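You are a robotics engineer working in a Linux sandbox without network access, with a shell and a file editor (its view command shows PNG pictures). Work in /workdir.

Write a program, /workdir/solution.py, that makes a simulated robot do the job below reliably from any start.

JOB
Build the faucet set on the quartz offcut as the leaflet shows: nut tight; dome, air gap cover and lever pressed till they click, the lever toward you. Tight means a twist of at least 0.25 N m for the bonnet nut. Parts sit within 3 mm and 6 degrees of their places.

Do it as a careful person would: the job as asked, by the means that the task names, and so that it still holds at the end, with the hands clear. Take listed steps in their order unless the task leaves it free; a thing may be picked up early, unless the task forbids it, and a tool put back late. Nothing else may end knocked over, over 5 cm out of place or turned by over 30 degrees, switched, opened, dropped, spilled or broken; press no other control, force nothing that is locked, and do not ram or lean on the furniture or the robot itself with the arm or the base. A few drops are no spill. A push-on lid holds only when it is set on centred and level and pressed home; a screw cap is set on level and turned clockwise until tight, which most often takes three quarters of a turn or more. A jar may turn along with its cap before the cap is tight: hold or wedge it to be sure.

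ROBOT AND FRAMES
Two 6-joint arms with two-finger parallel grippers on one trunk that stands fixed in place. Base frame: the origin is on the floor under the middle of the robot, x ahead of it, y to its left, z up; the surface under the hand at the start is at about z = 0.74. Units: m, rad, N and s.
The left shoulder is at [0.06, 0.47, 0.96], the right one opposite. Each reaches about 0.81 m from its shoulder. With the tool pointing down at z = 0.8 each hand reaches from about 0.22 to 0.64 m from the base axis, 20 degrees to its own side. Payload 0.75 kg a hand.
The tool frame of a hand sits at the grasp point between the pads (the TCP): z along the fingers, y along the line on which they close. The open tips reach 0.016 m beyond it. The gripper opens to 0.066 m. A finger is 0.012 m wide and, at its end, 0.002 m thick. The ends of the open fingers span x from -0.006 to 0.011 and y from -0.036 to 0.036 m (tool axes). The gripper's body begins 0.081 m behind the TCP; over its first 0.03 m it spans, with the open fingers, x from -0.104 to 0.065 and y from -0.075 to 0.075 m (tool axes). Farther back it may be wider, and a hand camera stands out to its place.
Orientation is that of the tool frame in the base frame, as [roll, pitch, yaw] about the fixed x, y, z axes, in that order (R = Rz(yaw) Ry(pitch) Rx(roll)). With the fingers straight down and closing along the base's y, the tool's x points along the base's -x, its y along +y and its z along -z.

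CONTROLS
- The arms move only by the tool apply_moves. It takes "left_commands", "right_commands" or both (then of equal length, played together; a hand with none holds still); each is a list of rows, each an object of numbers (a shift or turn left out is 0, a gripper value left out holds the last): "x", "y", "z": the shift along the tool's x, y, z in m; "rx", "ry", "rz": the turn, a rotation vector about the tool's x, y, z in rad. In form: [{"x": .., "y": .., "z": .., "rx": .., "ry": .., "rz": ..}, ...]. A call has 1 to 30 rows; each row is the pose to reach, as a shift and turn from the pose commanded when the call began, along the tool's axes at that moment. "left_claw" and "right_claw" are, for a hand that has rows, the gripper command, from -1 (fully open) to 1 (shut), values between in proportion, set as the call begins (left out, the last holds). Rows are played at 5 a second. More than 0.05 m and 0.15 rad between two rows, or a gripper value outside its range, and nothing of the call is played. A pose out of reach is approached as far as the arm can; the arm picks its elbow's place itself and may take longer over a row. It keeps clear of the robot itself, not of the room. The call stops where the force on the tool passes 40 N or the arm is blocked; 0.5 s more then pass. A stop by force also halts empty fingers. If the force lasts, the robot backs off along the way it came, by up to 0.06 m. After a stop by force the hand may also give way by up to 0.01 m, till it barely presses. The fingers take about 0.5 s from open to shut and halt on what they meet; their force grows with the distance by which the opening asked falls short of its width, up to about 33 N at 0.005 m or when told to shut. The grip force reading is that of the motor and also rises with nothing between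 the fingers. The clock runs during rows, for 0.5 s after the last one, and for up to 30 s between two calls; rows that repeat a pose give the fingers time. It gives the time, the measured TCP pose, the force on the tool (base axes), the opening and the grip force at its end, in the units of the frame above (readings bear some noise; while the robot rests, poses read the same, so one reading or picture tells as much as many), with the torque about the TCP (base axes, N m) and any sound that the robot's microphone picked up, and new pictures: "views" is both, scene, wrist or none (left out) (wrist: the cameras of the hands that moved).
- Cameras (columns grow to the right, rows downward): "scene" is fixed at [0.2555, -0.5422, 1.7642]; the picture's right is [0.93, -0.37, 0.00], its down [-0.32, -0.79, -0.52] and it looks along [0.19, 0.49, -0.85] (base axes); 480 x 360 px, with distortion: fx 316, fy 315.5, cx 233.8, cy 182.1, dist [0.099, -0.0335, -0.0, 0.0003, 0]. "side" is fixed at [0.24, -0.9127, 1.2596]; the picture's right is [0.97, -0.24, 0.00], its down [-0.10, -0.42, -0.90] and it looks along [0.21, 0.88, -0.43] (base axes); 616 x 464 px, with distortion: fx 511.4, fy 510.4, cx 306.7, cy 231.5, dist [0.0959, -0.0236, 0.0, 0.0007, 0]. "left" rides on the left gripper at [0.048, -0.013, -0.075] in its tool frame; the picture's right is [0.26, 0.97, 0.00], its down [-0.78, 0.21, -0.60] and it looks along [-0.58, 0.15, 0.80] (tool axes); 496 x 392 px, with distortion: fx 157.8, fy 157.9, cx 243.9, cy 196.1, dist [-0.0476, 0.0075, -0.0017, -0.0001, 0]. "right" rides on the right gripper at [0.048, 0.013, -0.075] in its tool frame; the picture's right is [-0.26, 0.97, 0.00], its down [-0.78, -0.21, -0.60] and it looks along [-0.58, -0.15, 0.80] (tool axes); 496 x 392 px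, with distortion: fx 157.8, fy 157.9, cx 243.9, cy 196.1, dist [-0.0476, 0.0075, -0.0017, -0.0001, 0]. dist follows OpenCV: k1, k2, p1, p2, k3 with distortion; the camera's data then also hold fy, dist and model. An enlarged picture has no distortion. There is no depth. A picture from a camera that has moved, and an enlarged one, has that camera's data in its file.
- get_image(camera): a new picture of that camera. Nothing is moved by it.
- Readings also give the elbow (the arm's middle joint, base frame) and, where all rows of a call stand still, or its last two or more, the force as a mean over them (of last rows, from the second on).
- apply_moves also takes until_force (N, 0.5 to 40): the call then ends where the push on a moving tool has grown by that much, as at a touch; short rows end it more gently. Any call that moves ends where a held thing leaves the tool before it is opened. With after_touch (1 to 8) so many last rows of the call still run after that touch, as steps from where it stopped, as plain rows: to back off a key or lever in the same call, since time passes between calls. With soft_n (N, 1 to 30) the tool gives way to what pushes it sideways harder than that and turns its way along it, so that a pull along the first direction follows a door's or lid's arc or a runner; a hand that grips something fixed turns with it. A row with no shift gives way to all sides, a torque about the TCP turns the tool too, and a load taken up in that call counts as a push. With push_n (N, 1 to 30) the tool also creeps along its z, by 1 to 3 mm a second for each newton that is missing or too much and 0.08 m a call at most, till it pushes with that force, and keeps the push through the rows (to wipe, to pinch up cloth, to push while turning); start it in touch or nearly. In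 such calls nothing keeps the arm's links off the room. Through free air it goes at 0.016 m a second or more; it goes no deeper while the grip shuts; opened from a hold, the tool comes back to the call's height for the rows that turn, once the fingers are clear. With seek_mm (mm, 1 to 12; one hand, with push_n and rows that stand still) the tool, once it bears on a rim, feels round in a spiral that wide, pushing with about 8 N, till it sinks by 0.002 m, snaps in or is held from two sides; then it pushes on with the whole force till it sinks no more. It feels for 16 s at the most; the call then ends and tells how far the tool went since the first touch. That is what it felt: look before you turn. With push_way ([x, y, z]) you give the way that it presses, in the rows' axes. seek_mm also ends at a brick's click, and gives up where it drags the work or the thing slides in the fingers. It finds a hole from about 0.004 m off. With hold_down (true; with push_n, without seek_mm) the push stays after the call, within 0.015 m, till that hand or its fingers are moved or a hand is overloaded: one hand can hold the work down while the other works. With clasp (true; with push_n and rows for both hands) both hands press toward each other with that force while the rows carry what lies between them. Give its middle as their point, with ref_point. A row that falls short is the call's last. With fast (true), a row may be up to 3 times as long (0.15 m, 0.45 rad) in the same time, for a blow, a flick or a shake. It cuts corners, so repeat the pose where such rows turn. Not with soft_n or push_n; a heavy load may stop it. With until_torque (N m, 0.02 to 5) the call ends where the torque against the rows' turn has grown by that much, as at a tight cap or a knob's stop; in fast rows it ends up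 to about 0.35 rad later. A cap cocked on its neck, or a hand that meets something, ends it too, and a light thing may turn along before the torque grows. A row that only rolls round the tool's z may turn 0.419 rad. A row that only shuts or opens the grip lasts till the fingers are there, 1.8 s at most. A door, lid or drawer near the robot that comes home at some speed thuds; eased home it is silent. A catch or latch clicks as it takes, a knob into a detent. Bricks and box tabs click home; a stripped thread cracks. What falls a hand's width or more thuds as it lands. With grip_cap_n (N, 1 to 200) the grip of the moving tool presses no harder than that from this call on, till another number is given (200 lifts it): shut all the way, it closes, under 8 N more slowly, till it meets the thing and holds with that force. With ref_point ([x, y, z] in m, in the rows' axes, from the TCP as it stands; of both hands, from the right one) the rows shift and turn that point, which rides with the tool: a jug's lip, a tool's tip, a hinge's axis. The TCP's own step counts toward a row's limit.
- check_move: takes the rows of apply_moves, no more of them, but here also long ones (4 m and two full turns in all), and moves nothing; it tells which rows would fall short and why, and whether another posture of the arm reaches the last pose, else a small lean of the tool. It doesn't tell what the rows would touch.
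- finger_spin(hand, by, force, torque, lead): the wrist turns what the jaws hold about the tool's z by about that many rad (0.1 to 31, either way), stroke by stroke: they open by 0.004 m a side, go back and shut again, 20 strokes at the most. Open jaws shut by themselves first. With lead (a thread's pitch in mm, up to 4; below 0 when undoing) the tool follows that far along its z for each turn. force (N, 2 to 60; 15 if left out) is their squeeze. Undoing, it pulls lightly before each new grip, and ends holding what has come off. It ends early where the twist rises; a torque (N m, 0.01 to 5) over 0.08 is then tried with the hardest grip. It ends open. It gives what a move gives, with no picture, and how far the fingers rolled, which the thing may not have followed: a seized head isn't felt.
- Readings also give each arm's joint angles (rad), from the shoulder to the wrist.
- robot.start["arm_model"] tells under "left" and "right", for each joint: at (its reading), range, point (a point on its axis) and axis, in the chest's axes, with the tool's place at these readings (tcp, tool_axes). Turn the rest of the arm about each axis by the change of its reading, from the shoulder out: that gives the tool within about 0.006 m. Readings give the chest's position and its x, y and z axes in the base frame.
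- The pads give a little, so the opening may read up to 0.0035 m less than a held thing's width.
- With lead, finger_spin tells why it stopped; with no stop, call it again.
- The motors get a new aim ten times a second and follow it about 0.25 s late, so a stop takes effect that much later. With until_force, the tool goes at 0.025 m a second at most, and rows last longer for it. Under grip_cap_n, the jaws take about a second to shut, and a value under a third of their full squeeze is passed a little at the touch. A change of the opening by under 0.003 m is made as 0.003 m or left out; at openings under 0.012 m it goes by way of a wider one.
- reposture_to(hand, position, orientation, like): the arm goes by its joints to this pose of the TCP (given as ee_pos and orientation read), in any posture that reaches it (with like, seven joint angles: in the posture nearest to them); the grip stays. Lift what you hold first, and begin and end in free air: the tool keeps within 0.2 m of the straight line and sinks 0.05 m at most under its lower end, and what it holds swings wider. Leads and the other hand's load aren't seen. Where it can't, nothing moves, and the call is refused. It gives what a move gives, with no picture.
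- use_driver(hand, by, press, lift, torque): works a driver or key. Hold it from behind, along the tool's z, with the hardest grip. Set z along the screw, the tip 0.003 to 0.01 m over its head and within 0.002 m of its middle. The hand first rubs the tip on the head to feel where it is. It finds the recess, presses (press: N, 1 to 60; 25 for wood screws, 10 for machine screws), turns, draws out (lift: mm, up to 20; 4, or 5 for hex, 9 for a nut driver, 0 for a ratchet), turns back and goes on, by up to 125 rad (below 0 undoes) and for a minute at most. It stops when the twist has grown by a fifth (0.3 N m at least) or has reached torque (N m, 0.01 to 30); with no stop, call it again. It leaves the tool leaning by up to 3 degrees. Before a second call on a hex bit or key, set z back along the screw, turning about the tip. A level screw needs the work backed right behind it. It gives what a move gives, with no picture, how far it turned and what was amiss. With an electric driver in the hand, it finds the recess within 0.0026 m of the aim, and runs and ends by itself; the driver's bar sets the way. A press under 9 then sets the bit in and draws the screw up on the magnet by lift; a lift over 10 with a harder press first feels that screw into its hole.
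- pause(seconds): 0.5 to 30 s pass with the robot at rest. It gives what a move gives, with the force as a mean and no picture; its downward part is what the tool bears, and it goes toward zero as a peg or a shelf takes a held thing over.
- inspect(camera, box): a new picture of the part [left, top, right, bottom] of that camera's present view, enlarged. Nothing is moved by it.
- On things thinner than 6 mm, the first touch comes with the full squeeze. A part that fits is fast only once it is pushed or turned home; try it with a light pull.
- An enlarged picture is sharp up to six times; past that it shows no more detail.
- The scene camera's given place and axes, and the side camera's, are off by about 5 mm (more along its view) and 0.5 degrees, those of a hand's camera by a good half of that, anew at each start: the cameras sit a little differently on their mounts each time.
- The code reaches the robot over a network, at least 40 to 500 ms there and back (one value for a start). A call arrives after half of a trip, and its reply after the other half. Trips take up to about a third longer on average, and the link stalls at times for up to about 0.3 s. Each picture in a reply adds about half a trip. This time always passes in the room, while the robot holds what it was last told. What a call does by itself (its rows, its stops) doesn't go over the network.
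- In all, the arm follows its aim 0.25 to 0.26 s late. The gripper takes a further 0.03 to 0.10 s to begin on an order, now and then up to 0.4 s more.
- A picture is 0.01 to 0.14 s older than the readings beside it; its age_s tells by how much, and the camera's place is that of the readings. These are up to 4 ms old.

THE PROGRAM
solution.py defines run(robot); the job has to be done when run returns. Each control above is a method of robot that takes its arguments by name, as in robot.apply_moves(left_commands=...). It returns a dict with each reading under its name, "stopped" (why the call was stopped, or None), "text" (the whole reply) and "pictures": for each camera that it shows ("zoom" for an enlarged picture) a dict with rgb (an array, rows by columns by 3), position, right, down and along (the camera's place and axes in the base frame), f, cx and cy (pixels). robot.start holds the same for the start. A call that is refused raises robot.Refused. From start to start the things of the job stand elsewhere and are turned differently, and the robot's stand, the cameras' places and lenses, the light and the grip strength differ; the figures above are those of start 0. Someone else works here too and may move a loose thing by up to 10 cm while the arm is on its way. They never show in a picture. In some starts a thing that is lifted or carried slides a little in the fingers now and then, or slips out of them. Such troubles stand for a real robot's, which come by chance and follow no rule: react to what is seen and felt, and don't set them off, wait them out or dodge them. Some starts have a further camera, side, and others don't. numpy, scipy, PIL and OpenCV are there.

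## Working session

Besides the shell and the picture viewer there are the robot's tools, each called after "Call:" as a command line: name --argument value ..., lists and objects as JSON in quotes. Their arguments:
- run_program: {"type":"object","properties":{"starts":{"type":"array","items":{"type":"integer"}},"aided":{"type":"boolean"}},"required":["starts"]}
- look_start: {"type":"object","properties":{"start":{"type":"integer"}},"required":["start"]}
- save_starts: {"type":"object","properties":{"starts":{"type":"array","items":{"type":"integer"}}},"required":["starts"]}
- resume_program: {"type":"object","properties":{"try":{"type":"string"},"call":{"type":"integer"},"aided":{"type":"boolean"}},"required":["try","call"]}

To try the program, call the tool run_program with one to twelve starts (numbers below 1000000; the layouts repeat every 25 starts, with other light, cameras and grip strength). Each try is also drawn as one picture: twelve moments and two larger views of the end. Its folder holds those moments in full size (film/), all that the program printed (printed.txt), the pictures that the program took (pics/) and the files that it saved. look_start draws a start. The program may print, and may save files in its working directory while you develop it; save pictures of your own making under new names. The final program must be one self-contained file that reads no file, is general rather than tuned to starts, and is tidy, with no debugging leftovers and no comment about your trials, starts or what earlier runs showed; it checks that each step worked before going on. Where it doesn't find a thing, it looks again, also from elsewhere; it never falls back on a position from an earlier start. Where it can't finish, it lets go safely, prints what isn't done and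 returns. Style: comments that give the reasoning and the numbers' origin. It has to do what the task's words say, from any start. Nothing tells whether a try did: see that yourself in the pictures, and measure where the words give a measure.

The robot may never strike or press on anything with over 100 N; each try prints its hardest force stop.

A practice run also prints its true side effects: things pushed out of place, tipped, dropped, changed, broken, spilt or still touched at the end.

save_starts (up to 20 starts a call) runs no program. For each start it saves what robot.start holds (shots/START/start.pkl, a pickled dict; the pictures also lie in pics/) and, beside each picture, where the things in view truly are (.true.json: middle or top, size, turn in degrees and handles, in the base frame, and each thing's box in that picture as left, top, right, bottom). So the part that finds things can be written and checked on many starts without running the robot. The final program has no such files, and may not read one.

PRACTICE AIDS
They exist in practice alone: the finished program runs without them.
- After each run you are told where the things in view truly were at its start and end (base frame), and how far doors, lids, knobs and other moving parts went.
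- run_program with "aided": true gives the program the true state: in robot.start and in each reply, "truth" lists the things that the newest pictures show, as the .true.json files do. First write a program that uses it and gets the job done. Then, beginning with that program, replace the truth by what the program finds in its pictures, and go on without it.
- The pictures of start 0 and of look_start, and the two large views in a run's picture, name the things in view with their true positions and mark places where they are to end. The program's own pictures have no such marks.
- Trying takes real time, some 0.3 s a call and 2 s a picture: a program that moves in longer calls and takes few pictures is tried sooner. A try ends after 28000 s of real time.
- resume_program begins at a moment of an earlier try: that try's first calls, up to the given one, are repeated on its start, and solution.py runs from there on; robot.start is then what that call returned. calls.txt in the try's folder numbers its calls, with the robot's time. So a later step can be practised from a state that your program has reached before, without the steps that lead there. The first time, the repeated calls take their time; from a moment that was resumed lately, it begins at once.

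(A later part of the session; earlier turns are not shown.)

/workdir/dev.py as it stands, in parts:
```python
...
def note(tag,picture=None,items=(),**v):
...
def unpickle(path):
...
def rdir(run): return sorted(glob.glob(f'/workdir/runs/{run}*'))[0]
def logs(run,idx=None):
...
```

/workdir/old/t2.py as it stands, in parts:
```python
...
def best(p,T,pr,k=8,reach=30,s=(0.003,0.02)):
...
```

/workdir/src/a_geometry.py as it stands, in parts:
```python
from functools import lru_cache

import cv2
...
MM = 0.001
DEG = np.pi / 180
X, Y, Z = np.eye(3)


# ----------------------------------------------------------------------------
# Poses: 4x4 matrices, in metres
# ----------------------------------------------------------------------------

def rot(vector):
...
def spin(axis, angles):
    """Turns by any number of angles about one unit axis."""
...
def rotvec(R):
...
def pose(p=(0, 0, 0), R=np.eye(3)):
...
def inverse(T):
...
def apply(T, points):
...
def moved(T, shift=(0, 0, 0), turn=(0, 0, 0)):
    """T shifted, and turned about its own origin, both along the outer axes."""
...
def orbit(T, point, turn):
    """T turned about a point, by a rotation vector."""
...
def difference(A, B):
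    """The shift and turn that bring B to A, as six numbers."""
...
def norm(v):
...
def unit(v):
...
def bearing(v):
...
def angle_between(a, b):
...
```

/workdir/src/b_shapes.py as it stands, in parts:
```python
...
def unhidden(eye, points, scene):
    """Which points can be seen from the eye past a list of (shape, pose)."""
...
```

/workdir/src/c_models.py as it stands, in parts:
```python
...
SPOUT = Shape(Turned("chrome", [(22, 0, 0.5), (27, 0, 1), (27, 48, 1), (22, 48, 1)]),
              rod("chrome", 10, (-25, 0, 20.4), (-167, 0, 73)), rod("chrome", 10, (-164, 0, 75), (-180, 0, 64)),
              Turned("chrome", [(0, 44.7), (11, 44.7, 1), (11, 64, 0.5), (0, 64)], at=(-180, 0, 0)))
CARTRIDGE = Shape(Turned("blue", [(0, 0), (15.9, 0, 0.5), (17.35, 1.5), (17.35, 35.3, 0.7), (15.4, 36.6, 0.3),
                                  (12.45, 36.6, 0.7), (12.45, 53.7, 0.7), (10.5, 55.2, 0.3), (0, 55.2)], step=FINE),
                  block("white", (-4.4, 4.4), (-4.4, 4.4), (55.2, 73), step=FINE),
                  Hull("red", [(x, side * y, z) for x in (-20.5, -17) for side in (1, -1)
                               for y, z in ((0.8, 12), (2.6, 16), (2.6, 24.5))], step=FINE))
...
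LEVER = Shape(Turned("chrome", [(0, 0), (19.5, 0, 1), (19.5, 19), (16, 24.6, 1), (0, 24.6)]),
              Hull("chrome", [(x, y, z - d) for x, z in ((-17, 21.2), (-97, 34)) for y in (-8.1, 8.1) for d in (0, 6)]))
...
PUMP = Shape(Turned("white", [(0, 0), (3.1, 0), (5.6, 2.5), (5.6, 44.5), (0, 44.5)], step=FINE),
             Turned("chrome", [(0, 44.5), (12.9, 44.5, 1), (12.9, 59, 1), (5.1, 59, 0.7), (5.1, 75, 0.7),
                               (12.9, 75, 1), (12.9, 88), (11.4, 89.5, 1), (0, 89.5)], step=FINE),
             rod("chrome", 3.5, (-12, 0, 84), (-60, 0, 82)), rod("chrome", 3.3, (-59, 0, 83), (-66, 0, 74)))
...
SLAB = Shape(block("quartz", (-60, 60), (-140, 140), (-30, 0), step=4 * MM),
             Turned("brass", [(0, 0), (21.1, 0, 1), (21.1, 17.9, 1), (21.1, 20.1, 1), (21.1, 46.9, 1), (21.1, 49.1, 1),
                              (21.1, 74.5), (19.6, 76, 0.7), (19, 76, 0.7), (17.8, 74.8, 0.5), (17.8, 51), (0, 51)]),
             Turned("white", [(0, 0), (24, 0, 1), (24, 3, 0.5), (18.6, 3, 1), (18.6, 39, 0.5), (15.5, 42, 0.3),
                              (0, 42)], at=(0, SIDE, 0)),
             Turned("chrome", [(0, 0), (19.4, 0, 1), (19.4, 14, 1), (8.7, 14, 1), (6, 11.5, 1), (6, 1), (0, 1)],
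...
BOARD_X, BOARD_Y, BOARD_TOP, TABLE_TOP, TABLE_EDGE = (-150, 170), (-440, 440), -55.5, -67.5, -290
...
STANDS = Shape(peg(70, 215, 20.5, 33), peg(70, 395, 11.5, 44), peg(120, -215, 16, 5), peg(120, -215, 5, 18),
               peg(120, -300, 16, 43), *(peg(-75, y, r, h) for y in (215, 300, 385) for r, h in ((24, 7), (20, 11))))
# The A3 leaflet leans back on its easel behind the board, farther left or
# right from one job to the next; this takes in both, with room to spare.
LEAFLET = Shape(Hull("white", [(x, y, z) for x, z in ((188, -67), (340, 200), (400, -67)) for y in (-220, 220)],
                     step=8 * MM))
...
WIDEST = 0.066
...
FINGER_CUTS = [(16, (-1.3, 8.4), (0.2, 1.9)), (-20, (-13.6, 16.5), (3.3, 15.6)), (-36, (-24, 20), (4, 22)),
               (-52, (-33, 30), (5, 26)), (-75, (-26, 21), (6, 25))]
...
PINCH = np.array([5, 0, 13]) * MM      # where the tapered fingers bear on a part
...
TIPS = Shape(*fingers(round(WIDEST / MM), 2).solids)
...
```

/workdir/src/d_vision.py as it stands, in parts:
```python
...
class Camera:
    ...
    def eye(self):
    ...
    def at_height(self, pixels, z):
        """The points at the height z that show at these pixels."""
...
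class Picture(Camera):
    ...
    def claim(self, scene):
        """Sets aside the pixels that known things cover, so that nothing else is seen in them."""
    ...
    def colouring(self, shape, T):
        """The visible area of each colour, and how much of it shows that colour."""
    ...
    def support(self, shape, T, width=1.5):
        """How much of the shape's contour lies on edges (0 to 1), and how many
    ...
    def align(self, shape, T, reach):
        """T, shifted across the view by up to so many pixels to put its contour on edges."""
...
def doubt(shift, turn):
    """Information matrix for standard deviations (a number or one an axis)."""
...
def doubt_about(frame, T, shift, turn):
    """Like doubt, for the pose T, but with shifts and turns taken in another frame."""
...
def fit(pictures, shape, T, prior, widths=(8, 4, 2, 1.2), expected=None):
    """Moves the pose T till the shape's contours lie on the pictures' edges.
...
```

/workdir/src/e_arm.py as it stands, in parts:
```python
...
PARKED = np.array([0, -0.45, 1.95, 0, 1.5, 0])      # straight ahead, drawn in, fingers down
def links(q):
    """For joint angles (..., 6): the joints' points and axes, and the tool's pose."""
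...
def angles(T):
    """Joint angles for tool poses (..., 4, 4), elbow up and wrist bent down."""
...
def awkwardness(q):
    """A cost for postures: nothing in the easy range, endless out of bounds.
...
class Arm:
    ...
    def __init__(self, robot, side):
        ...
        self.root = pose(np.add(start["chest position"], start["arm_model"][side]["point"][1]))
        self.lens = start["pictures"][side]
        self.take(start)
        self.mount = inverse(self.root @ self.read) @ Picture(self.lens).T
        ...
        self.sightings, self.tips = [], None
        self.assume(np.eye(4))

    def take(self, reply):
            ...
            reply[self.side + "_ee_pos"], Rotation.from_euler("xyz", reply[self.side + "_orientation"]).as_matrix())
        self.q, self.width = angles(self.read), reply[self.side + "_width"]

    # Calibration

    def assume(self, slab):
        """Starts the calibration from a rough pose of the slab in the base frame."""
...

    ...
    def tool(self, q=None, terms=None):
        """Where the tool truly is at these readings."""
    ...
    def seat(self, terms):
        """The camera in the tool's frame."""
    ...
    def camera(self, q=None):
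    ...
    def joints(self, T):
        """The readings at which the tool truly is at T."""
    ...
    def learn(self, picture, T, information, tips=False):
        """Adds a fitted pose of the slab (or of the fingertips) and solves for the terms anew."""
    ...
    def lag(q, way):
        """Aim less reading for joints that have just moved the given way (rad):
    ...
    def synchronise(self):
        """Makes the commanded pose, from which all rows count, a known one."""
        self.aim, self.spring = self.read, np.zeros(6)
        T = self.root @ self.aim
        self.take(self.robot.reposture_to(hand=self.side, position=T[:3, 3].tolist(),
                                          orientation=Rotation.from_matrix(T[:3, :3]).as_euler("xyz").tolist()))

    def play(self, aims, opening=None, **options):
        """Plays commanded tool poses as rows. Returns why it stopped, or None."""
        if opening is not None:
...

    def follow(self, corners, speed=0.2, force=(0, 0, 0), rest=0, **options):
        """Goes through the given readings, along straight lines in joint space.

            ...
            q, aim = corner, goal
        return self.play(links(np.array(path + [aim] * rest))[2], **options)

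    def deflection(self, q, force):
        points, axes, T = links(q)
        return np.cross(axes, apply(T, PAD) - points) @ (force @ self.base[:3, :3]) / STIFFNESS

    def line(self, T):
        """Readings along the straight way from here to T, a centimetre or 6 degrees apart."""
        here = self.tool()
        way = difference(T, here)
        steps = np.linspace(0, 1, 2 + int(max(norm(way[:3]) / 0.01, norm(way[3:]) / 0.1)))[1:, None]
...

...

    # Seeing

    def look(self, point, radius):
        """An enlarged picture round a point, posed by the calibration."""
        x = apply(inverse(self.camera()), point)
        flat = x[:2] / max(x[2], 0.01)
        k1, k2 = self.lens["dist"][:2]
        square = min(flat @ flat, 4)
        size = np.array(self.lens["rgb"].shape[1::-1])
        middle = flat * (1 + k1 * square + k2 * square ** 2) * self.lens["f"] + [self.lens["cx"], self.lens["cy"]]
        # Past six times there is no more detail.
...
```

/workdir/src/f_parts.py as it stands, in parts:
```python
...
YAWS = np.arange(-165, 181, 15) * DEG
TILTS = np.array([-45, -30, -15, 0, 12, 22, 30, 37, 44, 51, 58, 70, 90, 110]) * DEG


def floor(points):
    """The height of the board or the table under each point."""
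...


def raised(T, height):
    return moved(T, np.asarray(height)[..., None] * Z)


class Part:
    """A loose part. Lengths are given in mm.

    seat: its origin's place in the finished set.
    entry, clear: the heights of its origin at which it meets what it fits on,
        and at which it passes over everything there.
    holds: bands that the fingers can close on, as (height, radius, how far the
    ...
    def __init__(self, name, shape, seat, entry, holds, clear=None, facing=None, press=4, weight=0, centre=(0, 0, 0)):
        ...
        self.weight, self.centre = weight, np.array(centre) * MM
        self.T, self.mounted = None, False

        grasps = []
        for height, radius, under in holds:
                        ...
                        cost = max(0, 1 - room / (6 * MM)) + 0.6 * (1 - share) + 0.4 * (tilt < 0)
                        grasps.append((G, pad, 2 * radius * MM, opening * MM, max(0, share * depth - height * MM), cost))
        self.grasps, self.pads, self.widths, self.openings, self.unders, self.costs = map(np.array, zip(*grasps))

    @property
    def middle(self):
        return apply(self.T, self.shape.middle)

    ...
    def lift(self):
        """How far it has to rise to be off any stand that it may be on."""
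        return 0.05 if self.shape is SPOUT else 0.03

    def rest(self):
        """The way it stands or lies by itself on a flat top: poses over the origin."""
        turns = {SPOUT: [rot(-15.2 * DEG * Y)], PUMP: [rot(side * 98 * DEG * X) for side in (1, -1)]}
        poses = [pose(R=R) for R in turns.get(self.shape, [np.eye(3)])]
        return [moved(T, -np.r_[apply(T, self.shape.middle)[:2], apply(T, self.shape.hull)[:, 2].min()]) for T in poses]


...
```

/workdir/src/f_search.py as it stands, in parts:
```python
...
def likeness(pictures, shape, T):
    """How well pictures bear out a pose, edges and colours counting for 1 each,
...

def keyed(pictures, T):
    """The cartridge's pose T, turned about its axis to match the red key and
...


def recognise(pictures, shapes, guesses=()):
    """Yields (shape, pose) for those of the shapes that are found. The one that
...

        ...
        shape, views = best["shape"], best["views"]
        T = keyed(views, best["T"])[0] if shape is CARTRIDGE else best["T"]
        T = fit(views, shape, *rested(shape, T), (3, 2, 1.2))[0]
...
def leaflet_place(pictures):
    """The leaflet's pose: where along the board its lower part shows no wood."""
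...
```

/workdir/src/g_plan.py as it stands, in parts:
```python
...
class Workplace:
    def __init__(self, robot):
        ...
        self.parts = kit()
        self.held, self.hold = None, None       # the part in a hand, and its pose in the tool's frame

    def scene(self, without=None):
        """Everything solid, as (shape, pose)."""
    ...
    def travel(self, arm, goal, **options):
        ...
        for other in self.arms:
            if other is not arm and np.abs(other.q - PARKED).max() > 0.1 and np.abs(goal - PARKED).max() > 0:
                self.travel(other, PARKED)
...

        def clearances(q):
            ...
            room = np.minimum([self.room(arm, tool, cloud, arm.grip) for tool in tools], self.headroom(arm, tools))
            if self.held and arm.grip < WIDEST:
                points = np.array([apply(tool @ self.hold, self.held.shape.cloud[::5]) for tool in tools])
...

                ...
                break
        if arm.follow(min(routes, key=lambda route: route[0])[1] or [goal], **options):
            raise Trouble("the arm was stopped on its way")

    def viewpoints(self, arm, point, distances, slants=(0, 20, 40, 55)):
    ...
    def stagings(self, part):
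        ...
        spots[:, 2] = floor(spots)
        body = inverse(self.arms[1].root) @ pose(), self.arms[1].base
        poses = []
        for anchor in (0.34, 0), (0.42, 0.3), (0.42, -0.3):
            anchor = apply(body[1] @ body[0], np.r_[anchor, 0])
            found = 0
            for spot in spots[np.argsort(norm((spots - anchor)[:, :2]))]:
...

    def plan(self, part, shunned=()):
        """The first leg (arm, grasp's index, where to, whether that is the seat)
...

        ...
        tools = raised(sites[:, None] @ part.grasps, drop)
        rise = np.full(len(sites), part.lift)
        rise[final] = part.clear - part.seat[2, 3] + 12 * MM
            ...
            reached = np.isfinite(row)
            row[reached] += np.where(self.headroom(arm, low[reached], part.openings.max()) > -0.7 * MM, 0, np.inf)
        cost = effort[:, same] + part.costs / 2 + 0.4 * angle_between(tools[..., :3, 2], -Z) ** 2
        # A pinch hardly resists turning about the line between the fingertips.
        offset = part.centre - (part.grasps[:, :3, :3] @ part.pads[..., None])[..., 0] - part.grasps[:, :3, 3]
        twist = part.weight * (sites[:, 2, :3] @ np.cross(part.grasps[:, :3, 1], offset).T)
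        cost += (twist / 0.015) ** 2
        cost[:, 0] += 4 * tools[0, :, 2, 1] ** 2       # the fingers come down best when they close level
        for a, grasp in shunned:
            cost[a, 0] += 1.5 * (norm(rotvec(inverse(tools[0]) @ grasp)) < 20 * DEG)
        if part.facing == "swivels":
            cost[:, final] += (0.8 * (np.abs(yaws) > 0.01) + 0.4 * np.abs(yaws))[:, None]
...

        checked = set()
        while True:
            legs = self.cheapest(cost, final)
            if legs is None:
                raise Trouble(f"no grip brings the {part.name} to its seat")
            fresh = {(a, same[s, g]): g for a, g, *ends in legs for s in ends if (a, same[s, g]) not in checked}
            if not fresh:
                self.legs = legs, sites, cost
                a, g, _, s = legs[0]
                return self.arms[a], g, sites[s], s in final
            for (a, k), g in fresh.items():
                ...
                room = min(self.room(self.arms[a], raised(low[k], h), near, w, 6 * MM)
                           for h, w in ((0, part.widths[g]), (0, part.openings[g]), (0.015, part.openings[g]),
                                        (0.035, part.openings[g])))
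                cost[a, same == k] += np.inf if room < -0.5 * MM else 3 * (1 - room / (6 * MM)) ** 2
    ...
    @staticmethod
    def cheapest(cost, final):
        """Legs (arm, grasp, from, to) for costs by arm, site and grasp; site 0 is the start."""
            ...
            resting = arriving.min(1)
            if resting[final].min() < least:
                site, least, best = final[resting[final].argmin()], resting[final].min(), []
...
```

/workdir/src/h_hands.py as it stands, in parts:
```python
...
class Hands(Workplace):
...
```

```bash
cd /workdir; cat > t.py <<'E'
from dev import *
for r in ('013_start27','013_start52','013_start2','013_start77'):
    for n,name,kw,rep,t in unpickle(rdir(r)+'/calls.pkl'):
        if rep.get('heard') or rep.get('stopped'): print(r,n,name,repr(rep.get('heard')),repr(rep.get('stopped')),rep['text'][:200].replace('\n',' | '))
    print([k for k in rep])
c=unpickle(rdir('014_start100')+'/calls.pkl'); print([(x[1],list(x[3])) for x in c if x[1]=='inspect'][0])
L=logs('014_start100',[3]); print(L[3].rgb.shape)
E
timeout 300 python t.py; grep -A40 "press N=12 z=109" runs/013_start27/notes.txt | cut -c1-170 | head -14; cat runs/013_start77/notes.txt | tail -5 | cut -c1-200
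```

```text
013_start27 210 apply_moves 'snap' None clock: 406.6 | left_ee_pos: [0.3085, 0.4718, 1.0798] | left_orientation: [3.134, 0.148, 3.138] | left_ft_force: [-0.6, -0.3, 0.5] | left_mean force: [-0.04, 0.06, 0.31] | left_moment: [-0.03, -0.03, 0.01] | left_
013_start27 262 apply_moves None 'stopped in row 5 (right hand): the force on the tool passed its limit at 40 N (the readings are from after the stop); the commanded pose is now the measured one' clock: 490.1 | left_ee_pos: [0.3085, 0.4718, 1.0798] | left_orientation: [3.134, 0.148, 3.138] | left_ft_force: [0.2, -0.4, -0.6] | left_mean force: [0.33, -0.17, 0.16] | left_moment: [0.0, 0.01, -0.03] | left_wi
['stopped', 'text', '1.03 times; it has an f, cx and cy of its own']
013_start52 58 apply_moves 'snap' None clock: 127.7 | left_ee_pos: [0.3071, 0.4698, 1.0784] | left_orientation: [-3.141, 0.136, 3.138] | left_ft_force: [1.3, 1.0, 0.5] | left_mean force: [0.45, -0.39, 0.05] | left_moment: [0.05, 0.03, 0.05] | left_wid
['stopped', 'text', '2.16 times; it has an f, cx and cy of its own']
['stopped', 'text', '3.09 times; it has an f, cx and cy of its own']
['stopped', 'text', 'clock', 'left_ee_pos', 'left_orientation', 'left_ft_force', 'left_moment', 'left_width', 'left_gripper_force', 'left_joint angles', 'left_elbow', 'right_ee_pos', 'right_orientation', 'right_ft_force', 'right_moment', 'right_width', 'right_gripper_force', 'right_joint angles', 'right_elbow', "right joints allow a turn about the tool's z of", 'chest position', 'chest axes']
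('inspect', ['stopped', 'text', '2.77 times; it has an f, cx and cy of its own'])
(388, 496, 3)
[259] press N=12 z=109.21 off=[-0.6 -1.2  0.1 -6.4  2.6 -2.2] F=[12.2 12.8 10.6] M=[110. -20.  10.] w=37.20
[260] press N=18 z=109.03 off=[-0.5 -1.5 -0.2  0.9  1.9 -8.1] F=[10.2 12.4 20.6] M=[-90. 140. -10.] w=37.20
[261] press N=24 z=108.97 off=[-0.4 -1.5 -0.1 -4.6  8.9 -5.5] F=[-4.7 -8.  20. ] M=[ 520. -160.    0.] w=37.20
[262]    -> stopped=stopped in row 5 (right hand): the force on the tool passed its limit at 40 N (the readings are from after the stop); the commanded pose is now the me
[262] press N=30 z=102.72 off=[-3.7 -1.8 -6.2 -9.3 23.  -8.9] F=[-3.7 -3.4 -0.3] M=[ 90. -30. -60.] w=35.70
[263] relaxed F=[-3.2 -2.8  0.1] M=[ 80. -40. -50.] w=35.70
[264] #89 held lever support=0.20 off=[  -5.9    0.9    2.2    2.5 -365.4    4.6]
[264] #90 seat lever support=(0.30 304) slab=[-1.6 -1.3 -0.8  2.4 -1.9  2.4] part=[   0.4    2.6  103.2  166.2 -291.6   -0.9]
[267] #91 sight lever support=0.39 count=175 off=[   5.2   -0.1    3.2 -175.   166.5   52.5]
[267] final T=[   3.8    1.   105.6    2.5 -121.6   64.4]
[267] CHECKPOINT done_lever clock=495.10
[81] down z=14.00 off=[ -7.6   0.4  31.2  10.7 -35.2  -4.4] F=[-6.3 -9.4  1.1] M=[-50.  20. 130.] w=0.00
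[82] down z=10.00 off=[ -6.7   1.3  33.   11.7 -36.2  -3.2] F=[-6.  -7.   2.6] M=[-70.  90. -60.] w=0.00
[83] down z=6.00 off=[ -6.5   1.9  33.4   8.7 -33.8  -1.8] F=[-7.7 -8.8  2.9] M=[-90.  80. -70.] w=0.00
[84] #25 held soap pump support=0.28 off=[ -34.3   -1.7    4.4   23.3 -703.4  -20.9]
[84] #26 seat soap pump support=(0.50 453) slab=[0.1 0.2 0.1 2.6 2.3 2.5] part=[  16.3  -15.4   62.5 -635.4 -364.6 1033.3]
```

```bash
cd /workdir; rm -rf old/src_0930; cp -r src old/src_0930; python - <<'E'
import re
def sub(path, old, new, count=1):
    s=open(path).read(); assert s.count(old)>=1,(path,old); open(path,'w').write(s.replace(old,new) if count==0 else s.replace(old,new,count))
sub('src/a_geometry.py','from functools import lru_cache\n','from collections import namedtuple\nfrom functools import lru_cache\nfrom itertools import islice\n')
sub('src/a_geometry.py','X, Y, Z = np.eye(3)\n','''X, Y, Z = np.eye(3)
IDENTITY = np.eye(4)


class Trouble(Exception):
    """A step didn't work out."""
''')
sub('src/c_models.py','''# The A3 leaflet leans back on its easel behind the board, farther left or
# right from one job to the next; this takes in both, with room to spare.''','''# The A3 leaflet leans back on its easel, somewhere along the back of the board.''')
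# arm
sub('src/e_arm.py','''        self.lens = start["pictures"][side]
        self.take(start)''','''        self.lens, self.clicks = start["pictures"][side], 0
        self.take(start)''')
sub('src/e_arm.py','''        self.q, self.width = angles(self.read), reply[self.side + "_width"]
''','''        self.q, self.width = angles(self.read), reply[self.side + "_width"]
        self.clicks += "snap" in str(reply.get("heard"))
''')
sub('src/e_arm.py','''    @property
    def base(self):''','''    def reframe(self, slab):
        """Takes a new pose of the slab for the frame."""
        change = np.r_[difference(inverse(slab) @ self.base, IDENTITY) - self.terms[:6], np.zeros(15)]
        self.terms, self.expected = self.terms + change, self.expected + change

    @property
    def base(self):''')
sub('src/e_arm.py','''    def play(self, aims, opening=None, **options):
        """Plays commanded tool poses as rows. Returns why it stopped, or None."""''','''    def play(self, aims, opening=None, may_stop=False, **options):
        """Plays commanded tool poses as rows."""''')
sub('src/e_arm.py','''                self.aim, self.spring = self.read, np.zeros(6)
                break
        return self.reply["stopped"]
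''','''                self.aim, self.spring = self.read, np.zeros(6)
                if may_stop:
                    return
                raise Trouble(self.reply["stopped"])
''')
sub('src/e_arm.py','''        return self.play(links(np.array(path + [aim] * rest))[2], **options)
''','''        self.play(links(np.array(path + [aim] * rest))[2], **options)

    def bear(self, force):
        """Presses down on what the tool touches. No joint is meant to move, so
        none is pulled against its friction, which would count toward the 40 N stop."""
        self.spring = self.deflection(self.q, -force * Z)
        aim, goal = angles(self.aim), self.q + self.lag(self.q, 0) + self.spring
        rows = 2 + int(norm(difference(links(goal)[2], self.aim) * [1, 1, 1, 0.1, 0.1, 0.1]) / 0.012)
        self.play(links(np.vstack([np.linspace(aim, goal, rows)[1:], goal]))[2], may_stop=True)
''')
sub('src/e_arm.py','''    # Seeing
''','''    # Seeing

    def find_tips(self):
        """Ties the camera to the open fingertips."""
        picture = self.look(apply(self.tool(), PINCH), 0.04)
        picture.T, picture.scene = self.mount, []
        T, information = fit([picture], TIPS, IDENTITY, doubt(3 * MM, 0.005), (16, 10, 6, 3, 1.5))
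        note("tips", picture, [(TIPS, T)], support=picture.support(TIPS, T), off=difference(T, IDENTITY) * 1000)
        self.learn(picture, T, information, tips=True)
''')
sub('src/e_arm.py','apply(self.tool(), PINCH), 0.04)','apply(self.tool(), [3 * MM, 0, 5 * MM]), 0.04)')
for f in ('e_arm','f_search','g_plan'): 
    p=f'src/{f}.py'; s=open(p).read().replace('np.eye(4)','IDENTITY'); open(p,'w').write(s)
# parts
sub('src/f_parts.py','''def floor(points):''','''# A way to hold a part: the tool's pose in the part's frame, the spot between
# the fingers that is put on the part, the widths shut and open, and a cost.
Grasp = namedtuple("Grasp", "pose pad width opening cost")


def floor(points):''')
sub('src/f_parts.py','''58, 70, 90, 110]) * DEG


# A way''','''58, 70, 90, 110]) * DEG

# A way''')
sub('src/f_parts.py','''        self.T, self.mounted = None, False

        grasps = []''','''        self.T, self.sure, self.mounted, self.clicked = None, False, False, False

        self.grasps = []''')
sub('src/f_parts.py','''                        grasps.append((G, pad, 2 * radius * MM, opening * MM, max(0, share * depth - height * MM), cost))
        self.grasps, self.pads, self.widths, self.openings, self.unders, self.costs = map(np.array, zip(*grasps))
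''','''                        self.grasps.append(Grasp(G, pad, 2 * radius * MM, opening * MM, cost))
''')
sub('src/f_parts.py','''        """How far it has to rise to be off any stand that it may be on."""
        return 0.05 if self.shape is SPOUT else 0.03
''','''        """How far it has to rise to be off any stand that it may be on."""
        if self.on_post(self.T):
            return max(self.clear + 12 * MM - self.T[2, 3], 0.01)
        return 0.05 if self.shape is SPOUT else 0.03

    def on_post(self, T):
        """Whether, at the pose T, it is upright over its seat."""
        return norm((T - self.seat)[:2, 3]) < 8 * MM and T[2, 2] > np.cos(20 * DEG) and T[2, 3] > self.seat[2, 3] - 0.01
''')
sub('src/f_parts.py','''def raised(T, height):
    return moved(T, np.asarray(height)[..., None] * Z)
''','''def raised(T, height):
    return moved(T, np.asarray(height)[..., None] * Z)


def overreach(grasps):
    """How high a part has to be let go for the fingertips to stay 1 mm above its seat."""
    z, xs, _ = FINGER_CUTS[0]
    lowest = (grasps[..., 2, :] @ np.array([(x * MM, 0, z * MM, 1) for x in xs]).T).min(-1)
    return np.where(lowest < -0.1 * MM, MM - lowest, 0)
''')
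E
sed -n '/^def kit/,$p' src/f_parts.py | head -3; cat t.py >/dev/null; ls old
```

```text
def kit():
    """The parts in the leaflet's order."""
    thin = [(2, 27, 4), (2, 27, 0)]
e1.py
e2.py
e3.py
e4.py
src_0900
src_0930
t2.py
t3.py
t4.py
t5.py
t6.py
t7.py
t8.py
t9.py
```

```bash
cd /workdir; python - <<'E'
def sub(path, old, new):
    s=open(path).read(); assert s.count(old)==1,(path,old,s.count(old)); open(path,'w').write(s.replace(old,new))
g='src/g_plan.py'
sub(g,'''class Trouble(Exception):
    """A step didn't work out; the part has to be looked for again."""


''','')
sub(g,'''        self.held, self.hold = None, None       # the part in a hand, and its pose in the tool's frame
''','''        self.leaflet = [(LEAFLET, pose(y * Y)) for y in (-0.2, 0.2)]     # till it is found: wherever it may be
        # The part in a hand: which, its pose in the tool's frame, and the grasp that was aimed at.
        self.held, self.hold, self.grasp, self.holder = None, None, None, None
''')
sub(g,'''        fixed = [(shape, IDENTITY) for shape in (SLAB, STANDS, LEAFLET)]
        return fixed + [(part.shape, part.T) for part in self.parts if part.T is not None and part is not without]
''','''        parts = [(part.shape, part.T) for part in self.parts if part.T is not None and part is not without]
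        return [(SLAB, IDENTITY), (STANDS, IDENTITY)] + self.leaflet + parts
''')
sub(g,'''            if self.held and arm.grip < WIDEST:''','''            if self.held and arm is self.holder:''')
sub(g,'''        if arm.follow(min(routes, key=lambda route: route[0])[1] or [goal], **options):
            raise Trouble("the arm was stopped on its way")
''','''        arm.follow(min(routes, key=lambda route: route[0])[1] or [goal], rest=1, **options)
''')
sub(g,'''unhidden(eyes[k], point[None], [(LEAFLET, IDENTITY)])[0]''','''unhidden(eyes[k], point[None], self.leaflet)[0]''')
sub(g,'''        body = inverse(self.arms[1].root) @ pose(), self.arms[1].base
        poses = []
        for anchor in (0.34, 0), (0.42, 0.3), (0.42, -0.3):
            anchor = apply(body[1] @ body[0], np.r_[anchor, 0])
''','''        poses = []
        for anchor in apply(self.arms[1].base @ inverse(self.arms[1].root), [(0.34, 0, 0), (0.42, 0.3, 0), (0.42, -0.3, 0)]):
''')
s=open(g).read()
a=s.index('    def plan(self'); b=s.index('        rise = np.full(len(sites)')
s=s[:a]+'''    def plan(self, part, shunned=(), direct=True):
        """The first leg (arm, grasp, where to, whether that is the seat) of the
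        cheapest way to the seat, with up to two stops for a new grip. A part in
        the hand starts out with the grip as it is.

        Reach is worked out for all grasps at all places at once. Collisions take
        longer, so only the plan in the lead is checked for them, till one stays
        in the lead.
        """
        grasps = part.grasps + ([self.grasp._replace(pose=inverse(self.hold))] if self.held else [])
        poses, pads, widths, openings, costs = map(np.array, zip(*grasps))
        yaws = [0] if part.facing == "keyed" else YAWS
        seats = [part.seat @ pose(R=spin(Z, yaw)) for yaw in yaws]
        sites = np.array([self.holder.tool() @ self.hold if self.held else part.T] + seats + self.stagings(part))
        final = np.arange(1, 1 + len(seats))
        tools = raised(sites[:, None] @ poses, overreach(poses) * (np.arange(len(sites)) > 0)[:, None])
'''+s[b:]
open(g,'w').write(s)
sub(g,'part.openings.max()','openings.max()')
sub(g,'part.costs / 2','costs / 2')
sub(g,'''        offset = part.centre - (part.grasps[:, :3, :3] @ part.pads[..., None])[..., 0] - part.grasps[:, :3, 3]
        twist = part.weight * (sites[:, 2, :3] @ np.cross(part.grasps[:, :3, 1], offset).T)
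''','''        offset = part.centre - (poses[:, :3, :3] @ pads[..., None])[..., 0] - poses[:, :3, 3]
        twist = part.weight * (sites[:, 2, :3] @ np.cross(poses[:, :3, 1], offset).T)
''')
sub(g,'''        for a, grasp in shunned:
            cost[a, 0] += 1.5 * (norm(rotvec(inverse(tools[0]) @ grasp)) < 20 * DEG)
''','''        for arm, tool in shunned:
            cost[self.arms.index(arm), 0] += 1.5 * (norm(rotvec(inverse(tools[0]) @ tool)) < 20 * DEG)
''')
sub(g,'''        checked = set()
        while True:
            legs = self.cheapest(cost, final)
''','''        checked = set()
        if self.held:
            a = self.arms.index(self.holder)
            cost[:, 0], cost[:, final[-1] + 1:, -1] = np.inf, cost[:, final[-1] + 1:, -1] + [[np.inf * k or 0] for k in (a, 1 - a)]
            cost[a, 0, -1] = 0
            checked.add((a, same[0, -1]))
        while True:
            legs = self.cheapest(cost, final, direct)
''')
sub(g,'''            cost[:, 0], cost[:, final[-1] + 1:, -1] = np.inf, cost[:, final[-1] + 1:, -1] + [[np.inf * k or 0] for k in (a, 1 - a)]
''','''            cost[:, 0] = np.inf
''')
sub(g,'return self.arms[a], g, sites[s], s in final','return self.arms[a], grasps[g], sites[s], s in final')
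sub(g,'''                           for h, w in ((0, part.widths[g]), (0, part.openings[g]), (0.015, part.openings[g]),
                                        (0.035, part.openings[g])))''','''                           for h, w in ((0, widths[g]), (0, openings[g]), (0.015, openings[g]), (0.035, openings[g])))''')
sub(g,'''    def cheapest(cost, final):''','''    def cheapest(cost, final, direct):''')
sub(g,'''            if resting[final].min() < least:''','''            if resting[final].min() < least and (direct or len(history) > 1):''')
sub(g,'''                self.legs = legs, sites, cost
''','''                note("   plan", legs=[(self.arms[a].side, int(np.arccos(-tools[s0, g, 2, 2]) / DEG), int(np.arccos(-tools[s1, g, 2, 2]) / DEG), (sites[s1][:2, 3] * 1000).round().tolist(), int(bearing(sites[s1][:3, 0]) / DEG), round(cost[a, s0, g], 1), round(cost[a, s1, g], 1)) for a, g, s0, s1 in legs])
''')
open(g,'a').write('''
    def sweep(self, part, grasps, turn):
        """The arm and grasp that can turn a mounted part farthest about its axis,
        up to the given turn, and how far that is."""
        steps = np.linspace(0, turn, 2 + int(abs(turn) / (5 * DEG)))
        tools = (part.T @ pose(R=spin(Z, steps)))[:, None] @ np.array([grasp.pose for grasp in grasps])
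        cloud, choices = self.cloud(part), []
        for arm in self.arms:
            effort = awkwardness(arm.joints(tools)).T
            for g, count in enumerate(np.cumprod(effort < 0.7, 1).sum(1)):
                if count > 1:
                    choices.append((effort[g, :count].mean() + grasps[g].cost - count / 4, arm, g, count))
        for _, arm, g, count in sorted(choices, key=lambda choice: choice[0]):
            if all(self.room(arm, tool, cloud, grasps[g].opening, 6 * MM) > 3 * MM for tool in tools[:count, g]):
                return arm, grasps[g], steps[count - 1]
        raise Trouble(f"no hand can turn the {part.name}")
''')
E
git -C /workdir status 2>/dev/null | head -1; mv src/h_hands.py old/h_hands_0930.py
cat > src/h_eyes.py <<'E'


# ----------------------------------------------------------------------------
# Looking: for the slab, for loose parts, and at a part in or under the hand
# ----------------------------------------------------------------------------

# Places to look at, on one side of the slab (mm); together they take in the
# board and the table round it. The second set lies between the first.
SURVEYS = [(-150, 130), (-150, 380), (120, 400), (130, 190)], [(-200, 20), (-200, 280), (-40, 500), (10, 270), (200, 330)]
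# Edge support is 0.36 or more for a right pose, and 0.32 at most for a wrong one.
SUPPORTED = 0.33


class Eyes(Workplace):
    @staticmethod
    def slab_in(picture, guesses, reach):
        """The best fit of the slab near the guesses: support, pose, information."""
        fits = []
        for T in guesses:
            T, information = fit([picture], SLAB, picture.align(SLAB, T, reach), doubt(0.02, 0.08), (6, 4, 2, 1.2))
            fits.append((picture.support(SLAB, T)[0], T, information))
        return max(fits, key=lambda f: f[0])

    @staticmethod
    def misviews(picture, T):
        """Before calibration the camera may be rolled by 6 degrees, and 20 mm too near or far."""
        along = picture.T[:3, 2]
        return [moved(T, depth * along, roll * along) for roll in (0, -0.05, 0.05, -0.1, 0.1) for depth in (0, -0.02, 0.02)]

    def find_slab(self, arm):
        """Looks over the table for the brass body with the slab's outline round it."""
        for y in 0, -0.2, 0.2:
            arm.assume(pose([0.55, y, 0.74 - TABLE_TOP * MM]))       # the table is at 0.74 m
            self.travel(arm, next(self.viewpoints(arm, 0 * Z, (0.45, 0.38))))
            picture = arm.look(0 * Z, 0.26)
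            _, _, sizes, middles = cv2.connectedComponentsWithStats((picture.colours[BRASS] > 0.5).astype(np.uint8))
            for blob in 1 + np.argsort(-sizes[1:, cv2.CC_STAT_AREA])[:5]:
                T = pose(picture.at_height(middles[blob], 0.04) - 0.04 * Z)
                support, T, information = self.slab_in(picture, self.misviews(picture, T), 20)
                note("find slab", picture, [(SLAB, T)], support=support, off=difference(T, IDENTITY) * 1000)
                if support > SUPPORTED:
                    arm.learn(picture, T, information)
                    return
        raise Trouble("the quartz offcut isn't to be seen")

    def calibrate(self, arm):
        """Ties the arm's readings to the slab, by pictures from postures far apart."""
        choices = np.array(list(self.viewpoints(arm, 0.02 * Z, (0.24, 0.32, 0.4))))
        choices = choices[arm.tool(choices)[:, 2, 3] > 0.11]
        q, visited = choices[0], []
        for _ in range(10):
            self.travel(arm, q)
            picture = arm.look(0.02 * Z, 0.15)
            guesses = self.misviews(picture, IDENTITY)
            support, T, information = self.slab_in(picture, *((guesses, 50) if len(arm.sightings) < 4 else (guesses[:3], 14)))
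            note("calibrate", picture, [(SLAB, T)], support=support, off=difference(T, IDENTITY) * 1000)
            if support > SUPPORTED:
                arm.learn(picture, T, information)
            if len(arm.sightings) == 7:
                return
            visited.append(q)
            q = choices[norm((choices[:, None] - visited) * [2, 2, 1, 1, 1, 0.5]).min(1).argmax()]
        raise Trouble(f"the {arm.side} camera doesn't make out the slab")

    def views(self, point, radius, distances):
        """Pictures of a point from ever new directions, the steepest first."""
        for arm in sorted(self.arms, key=lambda arm: norm(arm.base[:3, 3] - point) + 0.08 * arm.parked):
            choices = np.array(list(self.viewpoints(arm, point, distances, (0, 20, 40)))).reshape(-1, 6)
            ways = unit(arm.camera(choices)[:, :3, 3] - point)
            merit, novelty = 0.3 * ways[:, 2] - np.linspace(0, 0.1, len(ways)), np.full(len(ways), 0.6)
            while len(ways) and novelty.max() > 0.15:
                k = np.argmax(merit + novelty)
                self.travel(arm, choices[k])
                yield arm.look(point, radius)
                novelty = np.minimum(novelty, angle_between(ways, ways[k]))

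    def identify(self, pictures, sought):
        """Updates the poses of the parts sought from pictures. Returns those not found."""
        known = [(SLAB, IDENTITY)] + [(p.shape, p.T) for p in self.parts if p.T is not None and p not in sought]
        for picture in pictures:
            picture.scene = picture.scene[:1] + known
            picture.claim(picture.scene)
        if len(self.leaflet) > 1:
            self.leaflet = [(LEAFLET, leaflet_place(pictures))]
        for picture in pictures:
            picture.claim(self.leaflet)
            picture.scene += self.leaflet + [(STANDS, IDENTITY)]
        missing = list(sought)
        for shape, T in recognise(pictures, [p.shape for p in sought], [(p.shape, p.T) for p in sought if p.T is not None]):
            part = min((p for p in missing if p.shape is shape), key=lambda p: 1 if p.T is None else norm((p.T - T)[:3, 3]))
            part.T, part.sure = T, shape is not CARTRIDGE or key_shown(pictures, T)[1] > 10
            missing.remove(part)
        for picture in pictures: note("identify", picture, [(p.shape, p.T) for p in sought if p not in missing], missing=[p.name for p in missing])
        return missing

    def survey(self):
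        """Looks all over the board for the loose parts. Those not found have no pose afterward."""
        missing = [part for part in self.parts if not part.mounted]
        for places in SURVEYS:
            sides = (1, -1) if self.arms[1].parked else (-1, 1)
            points = [np.array([x, side * y, -45]) * MM for side in sides for x, y in places]
            missing = self.identify([p for point in points for p in islice(self.views(point, 0.16, (0.4, 0.34)), 2)], missing)
            for part in missing:
                part.T = None
            if not missing:
                return

    def locate(self, part):
        """Finds a loose part's exact pose: where it was, else round there, else anywhere."""
        def closely():
            views = self.views(part.middle, part.shape.radius + 0.04, (0.26, 0.32))
            pictures = list(islice(views, 2))
            if not pictures or self.identify(pictures, [part]):
                return False
            # The cartridge's key may face away; its square stem alone leaves four ways for it to be turned.
            while not part.sure and len(pictures) < 5 and (picture := next(views, None)):
                pictures.append(picture)
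                self.identify([picture], [part])
            return True

        if part.T is not None:
            if closely():
                return
            near = [p for p in self.parts if not p.mounted and (p.T is None or norm(p.middle - part.middle) < 0.1)]
            pictures = list(islice(self.views(part.middle, 0.13 + part.shape.radius, (0.4, 0.34)), 2))
            if pictures and part not in self.identify(pictures, near) and closely():
                return
        self.survey()
        if part.T is None:
            raise Trouble(f"the {part.name} isn't to be found")
        closely()

    def sight(self, arm, part, spread):
        """Refines a resting part's pose from just above it."""
        picture = arm.look(part.middle, part.shape.radius + 3 * spread)
        picture.scene += self.scene(part)
        scale = picture.f / norm(part.middle - picture.eye)
        prior = doubt_about(pose(part.middle), part.T, [spread, spread, 1.5 * MM], [0.04, 0.04, 0.1])
        guess = picture.align(part.shape, part.T, int(2 * spread * scale))
        T, _ = fit([picture], part.shape, guess, prior, (6, 4, 2, 1.2), expected=part.T)
        support = picture.support(part.shape, T)[0]
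        note("sight " + part.name, picture, [(part.shape, T), (part.shape, part.T)], support=support, like=likeness([picture], part.shape, T)[0], off=difference(T, part.T) * 1000)
        if support < SUPPORTED:
            raise Trouble(f"the {part.name} isn't where it was")
        part.T = T

    def fit_hold(self, picture):
        """Refines the held part's pose in the hand, in which it may have slid or swung."""
        shape, tool = self.held.shape, self.holder.tool()
        expected, pinch = tool @ self.hold, tool @ pose(PINCH)
        scale = picture.f / norm(pinch[:3, 3] - picture.eye)
        fits = []
        for spread, swung in [(1.5 * MM, 0)] + [(4 * MM, turn) for turn in (0, 0.15, -0.15, 0.35, -0.35, 0.6, -0.6, 0.9, -0.9)]:
            T = orbit(expected, pinch[:3, 3], swung * pinch[:3, 1])
            # The fingers centre a part; it is freest to turn about the line on which they close.
            prior = doubt_about(pinch, T, [spread, 0.6 * MM, spread], [0.025, 40 * spread, 0.025])
            T, _ = fit([picture], shape, T, prior, np.geomspace(max(spread * scale, 3), 1.2, 5))
            fits.append((picture.support(shape, T)[0] - 0.02 * bool(fits), T))
            if fits[-1][0] > 0.5:
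                break
        support, T = max(fits, key=lambda f: f[0])
        note("held " + self.held.name, picture, [(shape, T), (shape, expected)], support=support, tries=len(fits), off=difference(inverse(tool) @ T, self.hold) * 1000, w=self.holder.width * 1000)
        self.hold = inverse(tool) @ T
        return T

    def sight_held(self):
        part, arm = self.held, self.holder
        picture = arm.look(apply(arm.tool() @ self.hold, part.shape.middle), part.shape.radius + 0.015)
        picture.scene += self.scene(part)
        self.fit_hold(picture)

    def sight_seat(self, arm, part):
        """The pose of a part, held or mounted, from one picture of it and of the slab.

        The slab is loose and may have slid, and the calibration leaves about
        1 mm. So the frame is moved, level, to where the seat now seems to be.
        """
        T = arm.tool() @ self.hold if self.held else part.T
        picture = arm.look(T[:3, 3], 0.11 if part.shape in (SPOUT, LEVER, PUMP) else 0.065)
        hand, others = picture.scene, [(p.shape, p.T) for p in self.parts if p.mounted and p is not part]
        if self.held:
            picture.scene = hand + [(SLAB, IDENTITY)] + others
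            T = self.fit_hold(picture)
        picture.scene = hand + others + [(part.shape, T)]
        slab, _ = fit([picture], SLAB, IDENTITY, doubt(1.5 * MM, 0.005), (10, 6, 4, 2, 1.2))
        note("seat " + part.name, picture, [(SLAB, slab), (part.shape, T)], support=picture.support(SLAB, slab), slab=difference(slab, IDENTITY) * 1000)
        if not self.held:
            picture.scene = hand + [(shape, slab @ U) for shape, U in [(SLAB, IDENTITY)] + others]
            T = self.fit_mounted(picture, part, slab)
        entry = np.r_[part.seat[:2, 3], part.entry]
        self.reframe(pose((apply(slab, entry) - entry) * [1, 1, 0]) @ orbit(IDENTITY, entry, rotvec(slab) * Z))
        note("   pose", T=difference(inverse(slab) @ T, pose(part.seat[:3, 3] * [1, 1, 0])) * [1000, 1000, 1000, 1 / DEG, 1 / DEG, 1 / DEG])
        return inverse(slab) @ T

    @staticmethod
    def fit_mounted(picture, part, slab):
        """A part that was let go on its post is as it was left, or has sunk home."""
        home = part.seat @ pose(R=spin(Z, bearing(part.T[:3, 0])))
        fits = []
        for T in slab @ part.T, slab @ home:
            T, _ = fit([picture], part.shape, T, doubt([MM, MM, 3 * MM], [0.03, 0.03, 0.1]), (10, 6, 4, 2, 1.2))
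            fits.append((picture.support(part.shape, T)[0], T))
        support, T = max(fits, key=lambda f: f[0])
        note("mounted " + part.name, picture, [(part.shape, T)], support=[round(f[0], 2) for f in fits])
        if support < SUPPORTED - 0.05:
            raise Trouble(f"the {part.name} isn't on its seat")
        return T

    def reframe(self, slab):
        for arm in self.arms:
            arm.reframe(slab)
        for part in self.parts:
            if part.T is not None and not part.mounted:
                part.T = inverse(slab) @ part.T
E
python - <<'E'
def sub(path, old, new):
    s=open(path).read(); assert s.count(old)==1,(path,old,s.count(old)); open(path,'w').write(s.replace(old,new))
f='/workdir/src/f_search.py'
s=open(f).read(); a=s.index('def keyed('); b=s.index('def recognise(')
s=s[:a]+'''def key_shown(pictures, T):
    """How much of the cartridge's red key is in sight at the pose T, and how much of that is red (mm^2)."""
    return sum(picture.colouring(CARTRIDGE, T)[:, RED] for picture in pictures) / MM ** 2


def keyed(pictures, T):
    """The cartridge's pose T, turned about its axis to match the red key and the square stem."""
    def merit(turn):
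        U = T @ pose(R=spin(Z, turn))
        support = sum(picture.support(CARTRIDGE, U)[0] for picture in pictures)
        return key_shown(pictures, U) @ [-1, 2.5] + 100 * support - 0.1 * abs(turn)

    return T @ pose(R=spin(Z, max(np.arange(-180, 180, 10) * DEG, key=merit)))


'''+s[b:]
open(f,'w').write(s)
sub(f,'keyed(views, best["T"])[0]','keyed(views, best["T"])')
e='/workdir/src/e_arm.py'
sub(e,'''    # Calibration
''','''    @property
    def parked(self):
        return np.abs(self.q - PARKED).max() < 0.1

    # Calibration
''')
sub('/workdir/src/g_plan.py','''other is not arm and np.abs(other.q - PARKED).max() > 0.1 and np.abs(goal - PARKED).max() > 0:''','''other is not arm and not other.parked and goal is not PARKED:''')
E
```

```text
(no output)
```

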